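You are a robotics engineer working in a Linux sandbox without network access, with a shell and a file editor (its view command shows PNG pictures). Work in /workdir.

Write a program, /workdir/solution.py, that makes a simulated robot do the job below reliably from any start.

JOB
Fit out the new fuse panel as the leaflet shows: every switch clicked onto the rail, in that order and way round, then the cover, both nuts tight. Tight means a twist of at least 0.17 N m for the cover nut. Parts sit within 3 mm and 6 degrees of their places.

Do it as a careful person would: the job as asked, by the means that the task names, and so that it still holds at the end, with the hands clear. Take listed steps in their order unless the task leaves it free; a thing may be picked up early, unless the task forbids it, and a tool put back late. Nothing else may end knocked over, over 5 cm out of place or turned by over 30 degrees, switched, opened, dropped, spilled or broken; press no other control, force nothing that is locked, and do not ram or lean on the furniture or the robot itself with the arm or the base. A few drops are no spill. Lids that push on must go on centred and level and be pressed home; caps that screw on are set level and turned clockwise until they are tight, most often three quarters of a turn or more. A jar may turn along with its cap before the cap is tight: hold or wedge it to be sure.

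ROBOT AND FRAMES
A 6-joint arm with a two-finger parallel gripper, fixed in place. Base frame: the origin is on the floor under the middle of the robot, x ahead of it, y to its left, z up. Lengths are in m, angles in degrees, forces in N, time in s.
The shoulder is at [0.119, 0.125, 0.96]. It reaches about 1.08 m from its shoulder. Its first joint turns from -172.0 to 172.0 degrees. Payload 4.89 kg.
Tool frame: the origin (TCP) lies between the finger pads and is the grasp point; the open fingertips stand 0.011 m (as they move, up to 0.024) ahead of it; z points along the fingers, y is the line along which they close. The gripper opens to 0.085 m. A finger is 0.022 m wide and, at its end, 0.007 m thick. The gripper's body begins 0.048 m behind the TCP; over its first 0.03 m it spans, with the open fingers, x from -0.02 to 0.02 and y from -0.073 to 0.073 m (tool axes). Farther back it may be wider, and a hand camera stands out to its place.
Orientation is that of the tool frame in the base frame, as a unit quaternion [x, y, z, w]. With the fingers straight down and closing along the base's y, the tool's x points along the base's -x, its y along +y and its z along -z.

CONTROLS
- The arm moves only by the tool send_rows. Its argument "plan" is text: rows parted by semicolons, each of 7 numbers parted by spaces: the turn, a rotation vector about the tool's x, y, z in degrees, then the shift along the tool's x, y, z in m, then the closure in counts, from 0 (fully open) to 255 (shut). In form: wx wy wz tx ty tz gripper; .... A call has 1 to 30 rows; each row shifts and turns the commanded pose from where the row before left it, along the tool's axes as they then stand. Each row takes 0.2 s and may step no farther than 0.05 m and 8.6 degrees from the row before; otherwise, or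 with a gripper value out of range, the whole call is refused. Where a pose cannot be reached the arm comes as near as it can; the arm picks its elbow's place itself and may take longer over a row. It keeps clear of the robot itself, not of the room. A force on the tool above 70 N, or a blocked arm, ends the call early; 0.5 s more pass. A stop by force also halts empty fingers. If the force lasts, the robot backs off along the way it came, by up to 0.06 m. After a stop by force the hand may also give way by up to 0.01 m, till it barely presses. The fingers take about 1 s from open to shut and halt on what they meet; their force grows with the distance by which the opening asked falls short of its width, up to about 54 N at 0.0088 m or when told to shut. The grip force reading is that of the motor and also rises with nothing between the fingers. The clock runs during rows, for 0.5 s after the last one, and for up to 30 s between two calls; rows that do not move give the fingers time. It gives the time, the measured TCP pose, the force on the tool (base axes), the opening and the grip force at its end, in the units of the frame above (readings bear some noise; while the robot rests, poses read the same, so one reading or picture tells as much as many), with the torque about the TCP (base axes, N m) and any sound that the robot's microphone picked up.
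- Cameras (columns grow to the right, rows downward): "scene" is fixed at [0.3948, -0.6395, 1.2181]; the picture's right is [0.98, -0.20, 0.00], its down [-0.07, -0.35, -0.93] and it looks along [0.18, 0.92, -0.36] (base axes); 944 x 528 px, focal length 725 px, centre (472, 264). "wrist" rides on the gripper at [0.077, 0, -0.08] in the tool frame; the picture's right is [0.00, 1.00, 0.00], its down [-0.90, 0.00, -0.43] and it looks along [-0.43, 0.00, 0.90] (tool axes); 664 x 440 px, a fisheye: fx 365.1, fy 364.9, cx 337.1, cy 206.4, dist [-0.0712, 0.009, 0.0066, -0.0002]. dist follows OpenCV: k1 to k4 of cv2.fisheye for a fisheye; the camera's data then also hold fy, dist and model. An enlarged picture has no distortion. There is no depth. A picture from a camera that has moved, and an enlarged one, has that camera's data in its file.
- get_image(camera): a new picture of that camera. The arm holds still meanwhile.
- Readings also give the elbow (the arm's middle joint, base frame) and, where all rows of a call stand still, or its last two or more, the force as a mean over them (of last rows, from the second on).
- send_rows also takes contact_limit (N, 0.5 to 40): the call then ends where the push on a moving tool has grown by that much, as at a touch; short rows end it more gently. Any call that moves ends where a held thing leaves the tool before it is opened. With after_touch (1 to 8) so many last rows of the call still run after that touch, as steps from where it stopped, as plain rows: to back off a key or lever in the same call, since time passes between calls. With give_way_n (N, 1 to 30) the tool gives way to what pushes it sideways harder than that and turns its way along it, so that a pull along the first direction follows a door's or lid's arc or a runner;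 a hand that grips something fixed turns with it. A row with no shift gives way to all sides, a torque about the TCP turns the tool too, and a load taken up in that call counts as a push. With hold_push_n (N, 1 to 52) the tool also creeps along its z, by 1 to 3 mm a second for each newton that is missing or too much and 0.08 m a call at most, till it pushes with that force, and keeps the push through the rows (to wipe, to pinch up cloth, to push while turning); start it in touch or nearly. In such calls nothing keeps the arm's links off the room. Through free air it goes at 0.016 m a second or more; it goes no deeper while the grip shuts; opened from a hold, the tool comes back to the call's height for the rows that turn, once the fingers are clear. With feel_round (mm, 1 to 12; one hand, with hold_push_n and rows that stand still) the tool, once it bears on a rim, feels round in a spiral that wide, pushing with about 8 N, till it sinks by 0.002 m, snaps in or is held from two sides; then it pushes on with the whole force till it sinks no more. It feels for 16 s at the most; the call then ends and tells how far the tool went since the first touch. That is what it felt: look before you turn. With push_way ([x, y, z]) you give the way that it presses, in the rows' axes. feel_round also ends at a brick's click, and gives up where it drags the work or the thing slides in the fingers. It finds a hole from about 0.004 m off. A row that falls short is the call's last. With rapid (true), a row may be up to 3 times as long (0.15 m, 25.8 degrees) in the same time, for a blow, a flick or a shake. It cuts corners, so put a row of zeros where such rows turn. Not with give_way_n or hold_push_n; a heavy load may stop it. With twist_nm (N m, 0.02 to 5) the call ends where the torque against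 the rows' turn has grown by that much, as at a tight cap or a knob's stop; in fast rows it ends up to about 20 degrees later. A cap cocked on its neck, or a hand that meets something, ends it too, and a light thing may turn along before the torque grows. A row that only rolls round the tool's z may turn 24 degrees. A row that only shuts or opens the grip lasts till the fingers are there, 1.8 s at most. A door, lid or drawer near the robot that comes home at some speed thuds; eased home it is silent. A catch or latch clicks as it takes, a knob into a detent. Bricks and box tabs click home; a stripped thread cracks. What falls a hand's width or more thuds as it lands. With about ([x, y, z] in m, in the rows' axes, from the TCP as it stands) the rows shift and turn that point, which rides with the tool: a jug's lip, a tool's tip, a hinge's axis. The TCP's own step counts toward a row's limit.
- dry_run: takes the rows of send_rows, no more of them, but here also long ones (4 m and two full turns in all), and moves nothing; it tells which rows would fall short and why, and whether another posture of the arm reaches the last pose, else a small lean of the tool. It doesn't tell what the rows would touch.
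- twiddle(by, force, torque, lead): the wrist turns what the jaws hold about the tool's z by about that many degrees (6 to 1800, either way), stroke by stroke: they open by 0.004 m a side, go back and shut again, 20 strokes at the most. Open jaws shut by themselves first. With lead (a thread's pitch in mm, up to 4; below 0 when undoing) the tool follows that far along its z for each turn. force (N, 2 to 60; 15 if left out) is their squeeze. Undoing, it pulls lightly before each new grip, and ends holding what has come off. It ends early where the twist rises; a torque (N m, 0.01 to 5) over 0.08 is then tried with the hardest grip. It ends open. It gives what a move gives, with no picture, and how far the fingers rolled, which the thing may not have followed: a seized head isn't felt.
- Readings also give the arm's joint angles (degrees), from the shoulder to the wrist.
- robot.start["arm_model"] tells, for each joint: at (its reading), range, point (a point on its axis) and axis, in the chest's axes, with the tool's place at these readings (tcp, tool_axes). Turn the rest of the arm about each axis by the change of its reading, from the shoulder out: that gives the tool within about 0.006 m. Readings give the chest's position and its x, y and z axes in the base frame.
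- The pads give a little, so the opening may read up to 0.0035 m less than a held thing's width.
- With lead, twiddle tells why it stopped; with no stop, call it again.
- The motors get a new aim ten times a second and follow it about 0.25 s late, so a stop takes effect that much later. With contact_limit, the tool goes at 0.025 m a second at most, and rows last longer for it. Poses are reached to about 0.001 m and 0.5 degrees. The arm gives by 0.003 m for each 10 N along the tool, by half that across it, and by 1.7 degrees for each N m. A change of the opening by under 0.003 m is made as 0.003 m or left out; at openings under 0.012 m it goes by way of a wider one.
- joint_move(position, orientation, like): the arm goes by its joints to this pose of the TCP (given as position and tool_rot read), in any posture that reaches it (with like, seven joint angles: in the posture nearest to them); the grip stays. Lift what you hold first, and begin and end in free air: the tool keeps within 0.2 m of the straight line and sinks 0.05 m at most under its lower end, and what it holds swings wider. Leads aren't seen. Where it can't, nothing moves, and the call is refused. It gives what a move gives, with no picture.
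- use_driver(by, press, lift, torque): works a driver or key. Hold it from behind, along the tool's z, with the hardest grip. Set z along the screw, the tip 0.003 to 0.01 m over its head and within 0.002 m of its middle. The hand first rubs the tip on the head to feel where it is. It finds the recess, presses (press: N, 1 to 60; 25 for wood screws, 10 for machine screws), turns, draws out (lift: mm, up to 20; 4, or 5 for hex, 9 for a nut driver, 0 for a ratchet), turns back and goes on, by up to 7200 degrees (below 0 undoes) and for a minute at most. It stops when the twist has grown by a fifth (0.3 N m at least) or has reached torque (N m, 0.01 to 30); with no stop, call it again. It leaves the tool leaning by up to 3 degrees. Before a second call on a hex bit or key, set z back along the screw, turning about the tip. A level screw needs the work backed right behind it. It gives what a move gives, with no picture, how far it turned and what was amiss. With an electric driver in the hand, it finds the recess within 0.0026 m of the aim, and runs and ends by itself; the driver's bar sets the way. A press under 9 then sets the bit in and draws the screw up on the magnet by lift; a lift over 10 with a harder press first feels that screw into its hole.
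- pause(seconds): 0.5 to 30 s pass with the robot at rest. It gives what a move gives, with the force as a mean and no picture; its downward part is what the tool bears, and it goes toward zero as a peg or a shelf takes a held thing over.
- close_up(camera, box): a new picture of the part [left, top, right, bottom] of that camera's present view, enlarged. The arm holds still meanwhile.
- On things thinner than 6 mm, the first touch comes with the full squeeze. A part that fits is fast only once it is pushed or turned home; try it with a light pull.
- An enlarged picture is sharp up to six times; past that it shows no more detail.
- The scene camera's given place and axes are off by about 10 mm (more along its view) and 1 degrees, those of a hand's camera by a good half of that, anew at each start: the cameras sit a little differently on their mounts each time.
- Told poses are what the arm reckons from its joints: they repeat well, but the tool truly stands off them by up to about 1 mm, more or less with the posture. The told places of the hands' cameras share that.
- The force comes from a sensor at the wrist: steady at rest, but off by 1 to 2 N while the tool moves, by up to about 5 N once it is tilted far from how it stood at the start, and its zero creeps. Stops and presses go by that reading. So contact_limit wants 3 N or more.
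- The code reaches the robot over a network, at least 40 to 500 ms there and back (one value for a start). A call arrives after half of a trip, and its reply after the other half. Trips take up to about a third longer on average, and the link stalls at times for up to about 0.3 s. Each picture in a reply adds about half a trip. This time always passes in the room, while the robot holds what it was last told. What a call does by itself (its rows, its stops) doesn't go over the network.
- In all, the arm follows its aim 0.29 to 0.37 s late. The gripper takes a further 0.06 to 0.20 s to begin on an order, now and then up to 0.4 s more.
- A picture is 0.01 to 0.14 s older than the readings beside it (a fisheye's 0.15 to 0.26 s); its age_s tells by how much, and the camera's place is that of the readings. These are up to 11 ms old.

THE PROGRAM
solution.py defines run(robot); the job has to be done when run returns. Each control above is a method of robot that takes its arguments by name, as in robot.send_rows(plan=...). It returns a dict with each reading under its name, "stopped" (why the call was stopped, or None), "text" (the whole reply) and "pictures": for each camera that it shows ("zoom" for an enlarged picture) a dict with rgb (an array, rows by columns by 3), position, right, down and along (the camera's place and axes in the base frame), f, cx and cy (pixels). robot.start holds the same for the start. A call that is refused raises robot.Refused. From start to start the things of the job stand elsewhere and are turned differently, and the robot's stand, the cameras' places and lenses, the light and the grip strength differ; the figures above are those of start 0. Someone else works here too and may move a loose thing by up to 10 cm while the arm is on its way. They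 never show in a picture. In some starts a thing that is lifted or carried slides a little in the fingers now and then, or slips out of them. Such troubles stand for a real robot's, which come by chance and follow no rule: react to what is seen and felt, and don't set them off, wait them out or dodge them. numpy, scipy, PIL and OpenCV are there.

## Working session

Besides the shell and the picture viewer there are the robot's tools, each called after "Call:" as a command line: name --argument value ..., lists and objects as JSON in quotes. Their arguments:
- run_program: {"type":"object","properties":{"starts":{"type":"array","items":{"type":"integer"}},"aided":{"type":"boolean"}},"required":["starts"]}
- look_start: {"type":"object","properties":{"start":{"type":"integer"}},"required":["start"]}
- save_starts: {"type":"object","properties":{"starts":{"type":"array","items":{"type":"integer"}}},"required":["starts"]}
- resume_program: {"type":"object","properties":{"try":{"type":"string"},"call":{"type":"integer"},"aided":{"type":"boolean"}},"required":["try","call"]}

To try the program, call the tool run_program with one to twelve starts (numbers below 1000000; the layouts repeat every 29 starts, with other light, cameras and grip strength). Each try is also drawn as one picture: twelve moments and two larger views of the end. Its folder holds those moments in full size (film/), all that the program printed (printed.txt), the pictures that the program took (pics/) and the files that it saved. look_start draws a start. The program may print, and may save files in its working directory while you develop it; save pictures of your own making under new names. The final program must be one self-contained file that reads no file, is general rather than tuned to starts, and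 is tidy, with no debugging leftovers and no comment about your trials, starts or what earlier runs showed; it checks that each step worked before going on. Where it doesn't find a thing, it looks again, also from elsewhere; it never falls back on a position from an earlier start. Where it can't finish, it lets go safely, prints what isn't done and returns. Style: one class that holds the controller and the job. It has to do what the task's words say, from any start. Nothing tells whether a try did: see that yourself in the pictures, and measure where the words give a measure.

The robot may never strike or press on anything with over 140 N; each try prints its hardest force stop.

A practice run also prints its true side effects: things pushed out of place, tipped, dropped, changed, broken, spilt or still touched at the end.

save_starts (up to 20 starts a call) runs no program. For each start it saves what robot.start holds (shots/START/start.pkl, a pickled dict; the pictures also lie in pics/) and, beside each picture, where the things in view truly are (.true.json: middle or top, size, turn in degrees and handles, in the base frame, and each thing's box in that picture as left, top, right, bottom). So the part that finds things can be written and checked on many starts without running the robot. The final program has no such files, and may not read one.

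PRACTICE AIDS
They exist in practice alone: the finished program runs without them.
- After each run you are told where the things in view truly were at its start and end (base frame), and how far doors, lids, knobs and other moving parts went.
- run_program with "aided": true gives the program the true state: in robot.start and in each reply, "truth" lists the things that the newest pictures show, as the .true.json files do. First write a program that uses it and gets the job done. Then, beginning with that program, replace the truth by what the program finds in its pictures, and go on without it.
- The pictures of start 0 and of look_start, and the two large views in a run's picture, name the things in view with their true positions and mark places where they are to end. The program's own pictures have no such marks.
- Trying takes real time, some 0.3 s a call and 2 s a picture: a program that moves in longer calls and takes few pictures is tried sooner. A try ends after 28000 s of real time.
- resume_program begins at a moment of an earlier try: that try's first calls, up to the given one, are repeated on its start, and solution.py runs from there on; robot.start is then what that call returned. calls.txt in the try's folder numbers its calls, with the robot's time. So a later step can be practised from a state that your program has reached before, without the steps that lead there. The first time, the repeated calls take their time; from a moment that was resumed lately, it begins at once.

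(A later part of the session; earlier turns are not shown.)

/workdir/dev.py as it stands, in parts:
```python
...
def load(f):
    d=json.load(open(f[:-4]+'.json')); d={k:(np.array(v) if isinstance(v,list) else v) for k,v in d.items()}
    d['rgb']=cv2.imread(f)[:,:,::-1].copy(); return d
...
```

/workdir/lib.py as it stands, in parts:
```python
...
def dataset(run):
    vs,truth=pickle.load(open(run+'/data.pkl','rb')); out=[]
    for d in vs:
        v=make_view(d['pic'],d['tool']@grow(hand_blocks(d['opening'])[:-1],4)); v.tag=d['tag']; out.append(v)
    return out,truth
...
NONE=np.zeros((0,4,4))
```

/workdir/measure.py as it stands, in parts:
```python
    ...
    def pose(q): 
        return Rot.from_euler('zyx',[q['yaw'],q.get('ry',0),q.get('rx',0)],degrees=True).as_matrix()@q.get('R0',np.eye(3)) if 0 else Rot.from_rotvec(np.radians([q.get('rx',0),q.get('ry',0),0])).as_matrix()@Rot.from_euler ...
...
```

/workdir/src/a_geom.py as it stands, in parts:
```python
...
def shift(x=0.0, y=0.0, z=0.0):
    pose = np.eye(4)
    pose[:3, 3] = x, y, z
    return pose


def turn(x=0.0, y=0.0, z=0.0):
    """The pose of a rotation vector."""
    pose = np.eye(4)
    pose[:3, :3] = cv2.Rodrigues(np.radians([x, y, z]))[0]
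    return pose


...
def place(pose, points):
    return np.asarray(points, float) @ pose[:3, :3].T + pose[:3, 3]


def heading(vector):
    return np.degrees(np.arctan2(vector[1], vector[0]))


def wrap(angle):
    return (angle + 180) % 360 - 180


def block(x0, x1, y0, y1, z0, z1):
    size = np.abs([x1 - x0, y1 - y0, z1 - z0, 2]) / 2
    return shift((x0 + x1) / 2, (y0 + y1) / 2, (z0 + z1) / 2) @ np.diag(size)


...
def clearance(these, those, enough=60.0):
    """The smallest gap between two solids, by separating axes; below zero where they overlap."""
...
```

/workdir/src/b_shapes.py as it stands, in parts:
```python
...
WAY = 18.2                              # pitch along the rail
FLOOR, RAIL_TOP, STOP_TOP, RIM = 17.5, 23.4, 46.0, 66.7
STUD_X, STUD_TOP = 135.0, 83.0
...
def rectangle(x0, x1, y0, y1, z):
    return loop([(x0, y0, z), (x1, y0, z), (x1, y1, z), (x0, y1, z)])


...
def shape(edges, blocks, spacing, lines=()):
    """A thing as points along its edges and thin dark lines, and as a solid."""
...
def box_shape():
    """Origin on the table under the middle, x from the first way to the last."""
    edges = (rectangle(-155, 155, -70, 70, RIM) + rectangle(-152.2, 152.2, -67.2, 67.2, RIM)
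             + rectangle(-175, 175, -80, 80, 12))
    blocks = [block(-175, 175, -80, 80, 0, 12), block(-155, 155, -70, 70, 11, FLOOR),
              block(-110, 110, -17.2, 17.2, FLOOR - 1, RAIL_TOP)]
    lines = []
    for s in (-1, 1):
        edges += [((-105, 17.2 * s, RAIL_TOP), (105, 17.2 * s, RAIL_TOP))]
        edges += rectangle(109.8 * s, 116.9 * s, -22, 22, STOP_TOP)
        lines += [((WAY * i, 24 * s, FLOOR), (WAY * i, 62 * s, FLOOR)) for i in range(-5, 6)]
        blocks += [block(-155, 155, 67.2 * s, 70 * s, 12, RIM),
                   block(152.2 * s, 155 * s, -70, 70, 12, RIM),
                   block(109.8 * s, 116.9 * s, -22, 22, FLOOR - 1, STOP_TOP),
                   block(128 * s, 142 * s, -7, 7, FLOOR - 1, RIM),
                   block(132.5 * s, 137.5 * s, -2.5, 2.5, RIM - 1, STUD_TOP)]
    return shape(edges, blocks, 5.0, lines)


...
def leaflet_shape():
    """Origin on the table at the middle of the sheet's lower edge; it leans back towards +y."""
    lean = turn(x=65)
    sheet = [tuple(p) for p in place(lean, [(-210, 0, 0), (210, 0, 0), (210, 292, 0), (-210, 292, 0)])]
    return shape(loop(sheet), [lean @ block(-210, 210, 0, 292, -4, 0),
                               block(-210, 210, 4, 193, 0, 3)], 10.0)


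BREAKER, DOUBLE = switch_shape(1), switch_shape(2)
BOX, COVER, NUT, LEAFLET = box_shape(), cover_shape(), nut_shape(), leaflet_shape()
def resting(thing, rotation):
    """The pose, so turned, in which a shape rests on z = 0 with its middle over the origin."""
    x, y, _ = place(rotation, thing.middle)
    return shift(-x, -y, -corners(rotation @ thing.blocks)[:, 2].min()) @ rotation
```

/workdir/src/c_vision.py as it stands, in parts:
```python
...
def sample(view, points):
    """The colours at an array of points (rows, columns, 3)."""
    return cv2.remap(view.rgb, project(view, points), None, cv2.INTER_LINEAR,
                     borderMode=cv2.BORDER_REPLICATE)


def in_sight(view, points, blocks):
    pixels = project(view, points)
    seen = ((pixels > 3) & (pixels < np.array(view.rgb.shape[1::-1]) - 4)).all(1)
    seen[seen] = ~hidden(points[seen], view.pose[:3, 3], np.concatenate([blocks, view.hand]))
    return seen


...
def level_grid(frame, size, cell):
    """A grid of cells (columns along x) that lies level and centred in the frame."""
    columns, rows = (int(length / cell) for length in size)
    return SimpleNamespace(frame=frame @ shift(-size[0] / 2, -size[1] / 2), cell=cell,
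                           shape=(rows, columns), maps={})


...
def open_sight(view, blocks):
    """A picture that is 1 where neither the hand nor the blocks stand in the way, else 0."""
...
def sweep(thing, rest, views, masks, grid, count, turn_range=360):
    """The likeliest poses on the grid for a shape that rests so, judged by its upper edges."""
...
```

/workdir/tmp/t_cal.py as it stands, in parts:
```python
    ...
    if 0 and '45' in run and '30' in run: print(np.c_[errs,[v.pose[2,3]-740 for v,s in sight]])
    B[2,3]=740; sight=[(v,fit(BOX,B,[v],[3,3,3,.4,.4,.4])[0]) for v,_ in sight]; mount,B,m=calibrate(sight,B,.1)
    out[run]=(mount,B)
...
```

```bash
cd /workdir; python3 - <<'E'
s=open('src/b_shapes.py').read()
s=s.replace("FLOOR, RAIL_TOP, STOP_TOP, RIM = 17.5, 23.4, 46.0, 66.7","BOARD, FLOOR, SEAT, RAIL_TOP, STOP_TOP, RIM = 11.0, 16.6, 17.5, 22.6, 44.8, 65.9")
s=s.replace("rectangle(-175, 175, -80, 80, 12))","rectangle(-175, 175, -80, 80, BOARD))").replace("block(-175, 175, -80, 80, 0, 12), block(-155, 155, -70, 70, 11, FLOOR)","block(-175, 175, -80, 80, 0, BOARD), block(-155, 155, -70, 70, 1, FLOOR)").replace("70 * s, 12, RIM","70 * s, BOARD, RIM").replace("-70, 70, 12, RIM","-70, 70, BOARD, RIM")
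i=s.index("    lean = turn(x=65)"); j=s.index("BREAKER, DOUBLE")
s=s[:i]+'''    lean = shift(z=6) @ turn(x=60)
    edges = [place(lean, edge) for edge in rectangle(-210, 210, 0, 297, 0)]
    return shape(edges, [lean @ block(-210, 210, 0, 297, -4, 0), block(-210, 210, 1, 193, 0, 5)], 10.0)


'''+s[j:]
open('src/b_shapes.py','w').write(s)
E
sed -i 's/B\[2,3\]=740; sight/sight/; s/calibrate(sight,B,.1)/calibrate(sight,B,100)/' tmp/t_cal.py; python3 tmp/t_cal.py | cut -c1-100
cat > tmp/t.py <<'E'
import sys; sys.path.insert(0,'/workdir')
from lib import *
cal=pickle.load(open('tmp/cal.pkl','rb'))
FLAT=np.array([1,1,0,0,0,1.])
res={}
for run in list(cal)[1:]:
    V,truth=dataset(run); mount,B=cal[run]; t0=time.time()
    for v in V: v.pose=v.told@mount
    S=V[:9]; known=B@BOX.blocks
    masks=[open_sight(v,known) for v in S]
    c=sweep(LEAFLET,turn(z=-30),S,masks,level_grid(B@shift(y=220),(700,320),4),4,60)
    r=[fit(LEAFLET,T,S,np.array([25,5,0,0,0,2]),known,frame=T,grain=1) for s,T in c]
    L,ls,_=max(r,key=lambda x:x[1]); known=np.r_[known,L@LEAFLET.blocks]
    masks=[open_sight(v,known) for v in S]
    g=level_grid(B,(1400,800),2.5)
    c=sweep(COVER,np.eye(4),S,masks,level_grid(B,(1400,800),4),2,180)
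    r=[fit(COVER,T@turn(z=a),S,FLAT*[4,4,0,0,0,1.5],known,grain=.5) for s,T in c for a in(0,180)]
    C,cs,_=max(r,key=lambda x:x[1]); known=np.r_[known,C@COVER.blocks]
    t=[t for t in truth if 'leaflet' in t['name']][0]; tc=[t for t in truth if 'panel cover' in t['name']][0]
    print(run[5:],'leaf %.2f'%ls,place(L,[0,96.5,0])[:2]-np.array(t['centre'][:2])*1000,'cover',np.array([x[1] for x in r]),C[:2,3]-np.array(tc['centre'][:2])*1000,round(wrap(heading(C[:3,0])-tc['yaw']),1),'%.1f'%(time.time()-t0))
    cand=[]
    for nm,th,rot,n,tr in [('bs',BREAKER,np.eye(4),24,180),('ds',DOUBLE,np.eye(4),10,180),('dl',DOUBLE,turn(y=90),6,360),('dr',DOUBLE,turn(y=-90),6,360),('bl',BREAKER,turn(y=90),4,360),('br',BREAKER,turn(y=-90),4,360),('n',NUT,np.eye(4),10,1)]:
        for s,T in sweep(th,resting(th,rot),S,masks,g,n,tr):
            if clearance(T@th.blocks,known)<-4: continue
            for a in ((0,180) if tr==180 else (0,)):
                P,sup,cnt=fit(th,T@turn(z=a),S,FLAT*[2.5,2.5,0,0,0,4*(nm!='n')],known,grain=.5); cand.append((sup,s,cnt,nm,th,P))
    cand.sort(key=lambda x:-x[0]); got=[]
    for c in cand:
        if all(clearance(c[5]@c[4].blocks,d[5]@d[4].blocks)>-2 for d in got): got.append(c)
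    line=''
    for sup,s,cnt,nm,th,P in got[:15]:
        m=place(P,th.middle); t=min(truth,key=lambda t:norm(np.array(t['centre'])*1000-m)); e=norm((np.array(t['centre'])*1000-m)[:2])
        line+='%s %.2f/%.2f %s%s | '%(nm,sup,s,'%.1f'%e if e<15 else 'FALSE',' FLIP' if e<15 and nm[1:]=='s' and abs(wrap(heading(P[:3,0])-t['yaw']))>20 else '')
    print('  ',line,'%.1f'%(time.time()-t0)); res[run]=(L,C,[(c[0],c[3],c[5]) for c in got])
pickle.dump(res,open('tmp/det.pkl','wb'))
E
python3 tmp/t.py
```

```text
014_start13 9 [ 4.22  4.85 -1.63 -0.3  -0.5  -0.23] [792.4  368.33 740.14] -44.99 0.22 [0.12 0.12 0.
015_start30 8 [ -1.08   1.71 -13.45   0.03   0.11   0.74] [650.8  367.95 740.15] -44.97 0.20 [0.2  0
015_start34 5 [ 3.51  2.91 -1.76  0.73 -0.13  0.24] [615.16 473.5  740.22] -45.03 0.33 [0.08 0.17 0.
015_start36 8 [-4.13 -2.64  2.24  0.68  0.14  0.45] [614.58 402.76 739.99] -44.97 0.36 [0.17 0.13 0.
015_start43 10 [ 2.08  4.1   2.62  0.07 -0.76 -0.28] [615.23 402.7  739.61] -44.99 0.26 [0.26 0.1  0
015_start45 12 [-3.29  3.01 13.98 -0.29  0.5   0.07] [614.85 262.3  739.9 ] -44.95 0.21 [0.16 0.17 0
015_start49 12 [  4.62  -6.59 -10.21   0.27  -0.58   0.12] [614.79 403.1  739.65] -45.04 0.27 [0.12 
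015_start50 8 [ 9.12  5.41  3.43 -0.27 -0.02  0.07] [580.14 438.33 739.64] -45.03 0.35 [0.09 0.21 0.
015_start52 12 [-4.88 -6.12  1.6  -0.38 -0.36 -0.24] [721.88 296.91 740.3 ] -45.00 0.32 [0.29 0.21 0
015_start56 6 [  2.09  -0.73 -10.9   -0.33   0.06  -0.32] [722.27 437.23 739.44] -45.02 0.42 [0.18 0
015_start30 leaf 0.97 [-0.11  0.09] cover [0.91 0.68 0.66 0.46] [0.02 0.35] 0.3 1.4
   dr 0.81/0.65 0.5 | bs 0.76/0.75 0.2 | bs 0.73/0.62 0.5 | bs 0.72/0.62 0.6 | bs 0.72/0.67 0.6 | bs 0.72/0.65 0.5 | bs 0.72/0.59 0.5 | n 0.71/0.73 1.2 | bs 0.69/0.67 0.4 | bs 0.68/0.57 0.7 | ds 0.68/0.69 0.2 | n 0.60/0.73 0.1 | bs 0.35/0.47 FALSE | n 0.22/0.37 FALSE |  8.8
015_start34 leaf 0.95 [-0.18  0.14] cover [0.9  0.69 0.7  0.51] [-0.45 -0.52] 0.1 1.3
   bs 0.78/0.59 0.5 | dr 0.76/0.66 0.7 | bs 0.74/0.63 0.5 | bs 0.73/0.67 0.1 | bs 0.73/0.63 0.8 | bs 0.73/0.70 0.2 | bs 0.72/0.64 0.9 | bs 0.72/0.60 0.9 | bs 0.70/0.63 0.8 | ds 0.68/0.63 0.5 | n 0.66/0.79 0.2 | n 0.40/0.50 FALSE | n 0.38/0.46 FALSE | bs 0.31/0.42 FALSE |  8.6
015_start36 leaf 0.93 [-1.26 -0.84] cover [0.87 0.67 0.7  0.5 ] [-0.57 -0.9 ] -0.0 1.3
   dr 0.75/0.65 1.5 | dr 0.75/0.64 0.6 | bs 0.75/0.64 1.5 | bs 0.72/0.59 1.0 | bs 0.71/0.61 1.2 | bs 0.71/0.63 1.1 | bs 0.70/0.64 1.0 | bs 0.70/0.69 1.3 | bs 0.70/0.63 0.8 | bs 0.69/0.63 0.9 | n 0.65/0.67 1.5 | n 0.61/0.81 1.0 | bs 0.39/0.44 FALSE | n 0.34/0.53 FALSE | n 0.28/0.37 FALSE |  8.1
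015_start43 leaf 0.93 [ 0.   -0.77] cover [0.9  0.67 0.68 0.46] [-0.12 -0.2 ] 0.3 1.3
   bs 0.71/0.65 0.8 | ds 0.71/0.67 0.5 | bs 0.71/0.65 1.0 | bs 0.70/0.62 1.3 | bs 0.69/0.70 1.1 | ds 0.69/0.69 0.8 | bs 0.68/0.67 1.4 | bs 0.68/0.68 0.8 | bs 0.68/0.61 1.5 | bs 0.66/0.65 0.5 | n 0.63/0.70 1.0 | n 0.60/0.79 0.7 | n 0.36/0.47 FALSE | bs 0.32/0.46 FALSE |  7.9
015_start45 leaf 0.84 [-0.63  0.51] cover [0.85 0.65 0.63 0.45] [-0.56  0.83] -0.2 1.4
   dr 0.72/0.65 0.7 | dr 0.71/0.59 1.5 | n 0.63/0.74 1.1 | bs 0.62/0.56 0.9 | bs 0.61/0.61 0.5 | bs 0.61/0.61 0.5 | bs 0.61/0.58 0.9 | bs 0.61/0.54 1.0 | n 0.60/0.78 1.4 | bs 0.59/0.59 0.7 | bs 0.59/0.59 1.7 | bs 0.59/0.62 0.8 | bs 0.37/0.40 FALSE | n 0.25/0.29 FALSE | n 0.17/0.35 FALSE |  10.1
015_start49 leaf 0.92 [-0.34 -0.69] cover [0.7  0.91 0.9  0.7 ] [-0.9  -0.42] -0.2 1.3
   bs 0.80/0.58 0.2 | dr 0.79/0.67 0.9 | dr 0.76/0.66 0.2 | bs 0.72/0.65 0.6 | bs 0.71/0.62 0.3 | bs 0.71/0.66 1.2 | bs 0.70/0.67 1.1 | bs 0.70/0.67 0.8 | bs 0.70/0.60 0.9 | n 0.63/0.81 0.5 | n 0.60/0.42 1.2 | n 0.37/0.51 FALSE | n 0.36/0.49 FALSE | bs 0.27/0.40 FALSE | bs 0.24/0.42 FALSE |  9.4
015_start50 leaf 0.87 [-0.03 -0.45] cover [0.88 0.64 0.68 0.47] [ 0.67 -0.58] 0.3 1.3
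   dr 0.78/0.63 0.6 | bs 0.75/0.62 0.3 | bs 0.73/0.64 0.1 | bs 0.70/0.60 0.2 | bs 0.68/0.58 0.3 | bs 0.68/0.67 0.5 | bs 0.67/0.62 0.8 | n 0.66/0.81 0.4 | bs 0.65/0.57 0.7 | n 0.62/0.78 0.7 | n 0.41/0.46 FALSE | bs 0.35/0.46 FALSE | bs 0.32/0.42 FALSE | n 0.31/0.34 FALSE | n 0.31/0.35 FALSE |  8.2
015_start52 leaf 0.87 [0.67 0.33] cover [0.8  0.62 0.64 0.46] [1.07 0.54] 0.3 1.4
   dr 0.65/0.65 0.9 | bs 0.59/0.65 1.1 | n 0.58/0.75 1.0 | bs 0.58/0.64 0.4 | bs 0.57/0.59 1.5 | bs 0.56/0.58 0.4 | ds 0.55/0.66 1.1 | n 0.54/0.74 1.4 | bs 0.54/0.61 1.1 | bs 0.53/0.58 0.8 | bs 0.53/0.65 0.9 | bs 0.52/0.66 0.9 | bs 0.27/0.39 FALSE |  10.5
015_start56 leaf 0.94 [ 1.23 -1.38] cover [0.75 0.59 0.58 0.43] [ 1.38 -1.56] -0.1 1.4
   dr 0.69/0.52 1.6 | bs 0.67/0.62 2.1 | n 0.67/0.74 1.9 | n 0.63/0.73 1.4 | bs 0.62/0.61 1.0 | dr 0.62/0.59 1.4 | bs 0.60/0.68 1.6 | bs 0.59/0.59 1.3 | bs 0.58/0.55 1.8 | bs 0.58/0.57 1.4 | bs 0.57/0.61 1.6 | bs 0.57/0.62 1.9 | bs 0.20/0.43 FALSE | bs 0.18/0.45 FALSE |  10.2
```

```bash
cd /workdir; cat >> src/c_vision.py <<'E'


def colour_at(thing, pose, spots, views, others):
    """The median colour of these spots of a shape in each view that shows enough of them."""
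    points, colours = place(pose, spots), []
    for view in views:
        seen = in_sight(view, points, np.concatenate([pose @ thing.blocks, others]))
        colours.append(np.median(sample(view, points[None, seen])[0], 0) if seen.sum() > 5
                       else np.full(3, np.nan))
    return np.array(colours)


def label_colour(switch, pose, views, others):
    """The colour of a switch's label and lever, as a share of the white of its body."""
    across = np.linspace(2.5 - switch.half, switch.half - 2.5, 5)
    label = list(product(across, np.linspace(-20, 20, 14), [NOSE_TOP + 0.3]))
    lever = list(product(across, (-17.8, -11.2), (72, 75))) + list(product(across, (-15.5, -13.5), [77.3]))
    body = list(product((-switch.half, switch.half), np.linspace(-35, 35, 5), (15, 35)))
    if pose[2, 2] > 0.7:
        body = list(product(across, (-39, -26, 26, 39), [SHOULDER_TOP + 0.3]))
    shares = (colour_at(switch, pose, label + lever, views, others)
              / colour_at(switch, pose, body, views, others))
    shares = shares[np.isfinite(shares).all(1)]
    return np.median(shares, 0) if len(shares) else None
E
cat > tmp/t.py <<'E'
import sys; sys.path.insert(0,'/workdir')
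from lib import *
cal=pickle.load(open('tmp/cal.pkl','rb')); det=pickle.load(open('tmp/det.pkl','rb')); acc={}
for run in det:
    V,truth=dataset(run); mount,B=cal[run]; L,C,got=det[run]
    for v in V: v.pose=v.told@mount
    for sup,nm,P in got:
        th={'b':BREAKER,'d':DOUBLE,'n':NUT}[nm[0]]
        m=place(P,th.middle); t=min(truth,key=lambda t:norm(np.array(t['centre'])*1000-m))
        ok=norm((np.array(t['centre'])*1000-m)[:2])<5
        if nm=='n':
            ring=[(r*np.cos(a),r*np.sin(a),z) for r,z in((7.5,14.2),(12,4),(12,10)) for a in np.arange(12)*np.pi/6]
            c=colour_at(th,P,ring,V[:9],NONE); c=c[np.isfinite(c[:,0])]; acc.setdefault('nut%s'%ok,[]).append([np.median((c[:,0]-c[:,2])/c[:,0]),np.max((c[:,0]-c[:,2])/c[:,0])])
        elif ok: acc.setdefault(t['name'][:6]+nm,[]).append(label_colour(th,P,V[:9],B@BOX.blocks))
for k in sorted(acc): a=np.array(acc[k]); print(k,len(a),np.median(a,0),a.min(0),a.max(0))
E
python3 tmp/t.py
```

```text
blue bbs 18 [0.38 0.51 0.82] [0.29 0.46 0.78] [0.52 0.64 0.9 ]
earth dr 6 [0.35 0.33 0.3 ] [0.21 0.2  0.19] [0.48 0.48 0.47]
earth ds 2 [0.32 0.31 0.31] [0.31 0.3  0.3 ] [0.33 0.33 0.32]
green bs 18 [0.4  0.66 0.41] [0.37 0.63 0.37] [0.57 0.8  0.53]
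grey bbs 18 [0.56 0.57 0.59] [0.52 0.53 0.54] [0.7  0.64 0.64]
main sdr 6 [0.53 0.27 0.26] [0.47 0.24 0.21] [0.62 0.38 0.36]
main sds 3 [0.91 0.33 0.32] [0.9  0.32 0.29] [0.94 0.39 0.37]
nutFalse 15 [0.01 0.12] [-0.55 -0.13] [0.35 0.61]
nutTrue 17 [0.59 0.69] [0.41 0.48] [0.74 0.81]
orangebs 9 [1.06 0.71 0.4 ] [0.96 0.62 0.33] [1.13 0.82 0.56]
yellowbs 7 [1.04 0.93 0.44] [0.95 0.85 0.39] [1.12 0.99 0.57]
```

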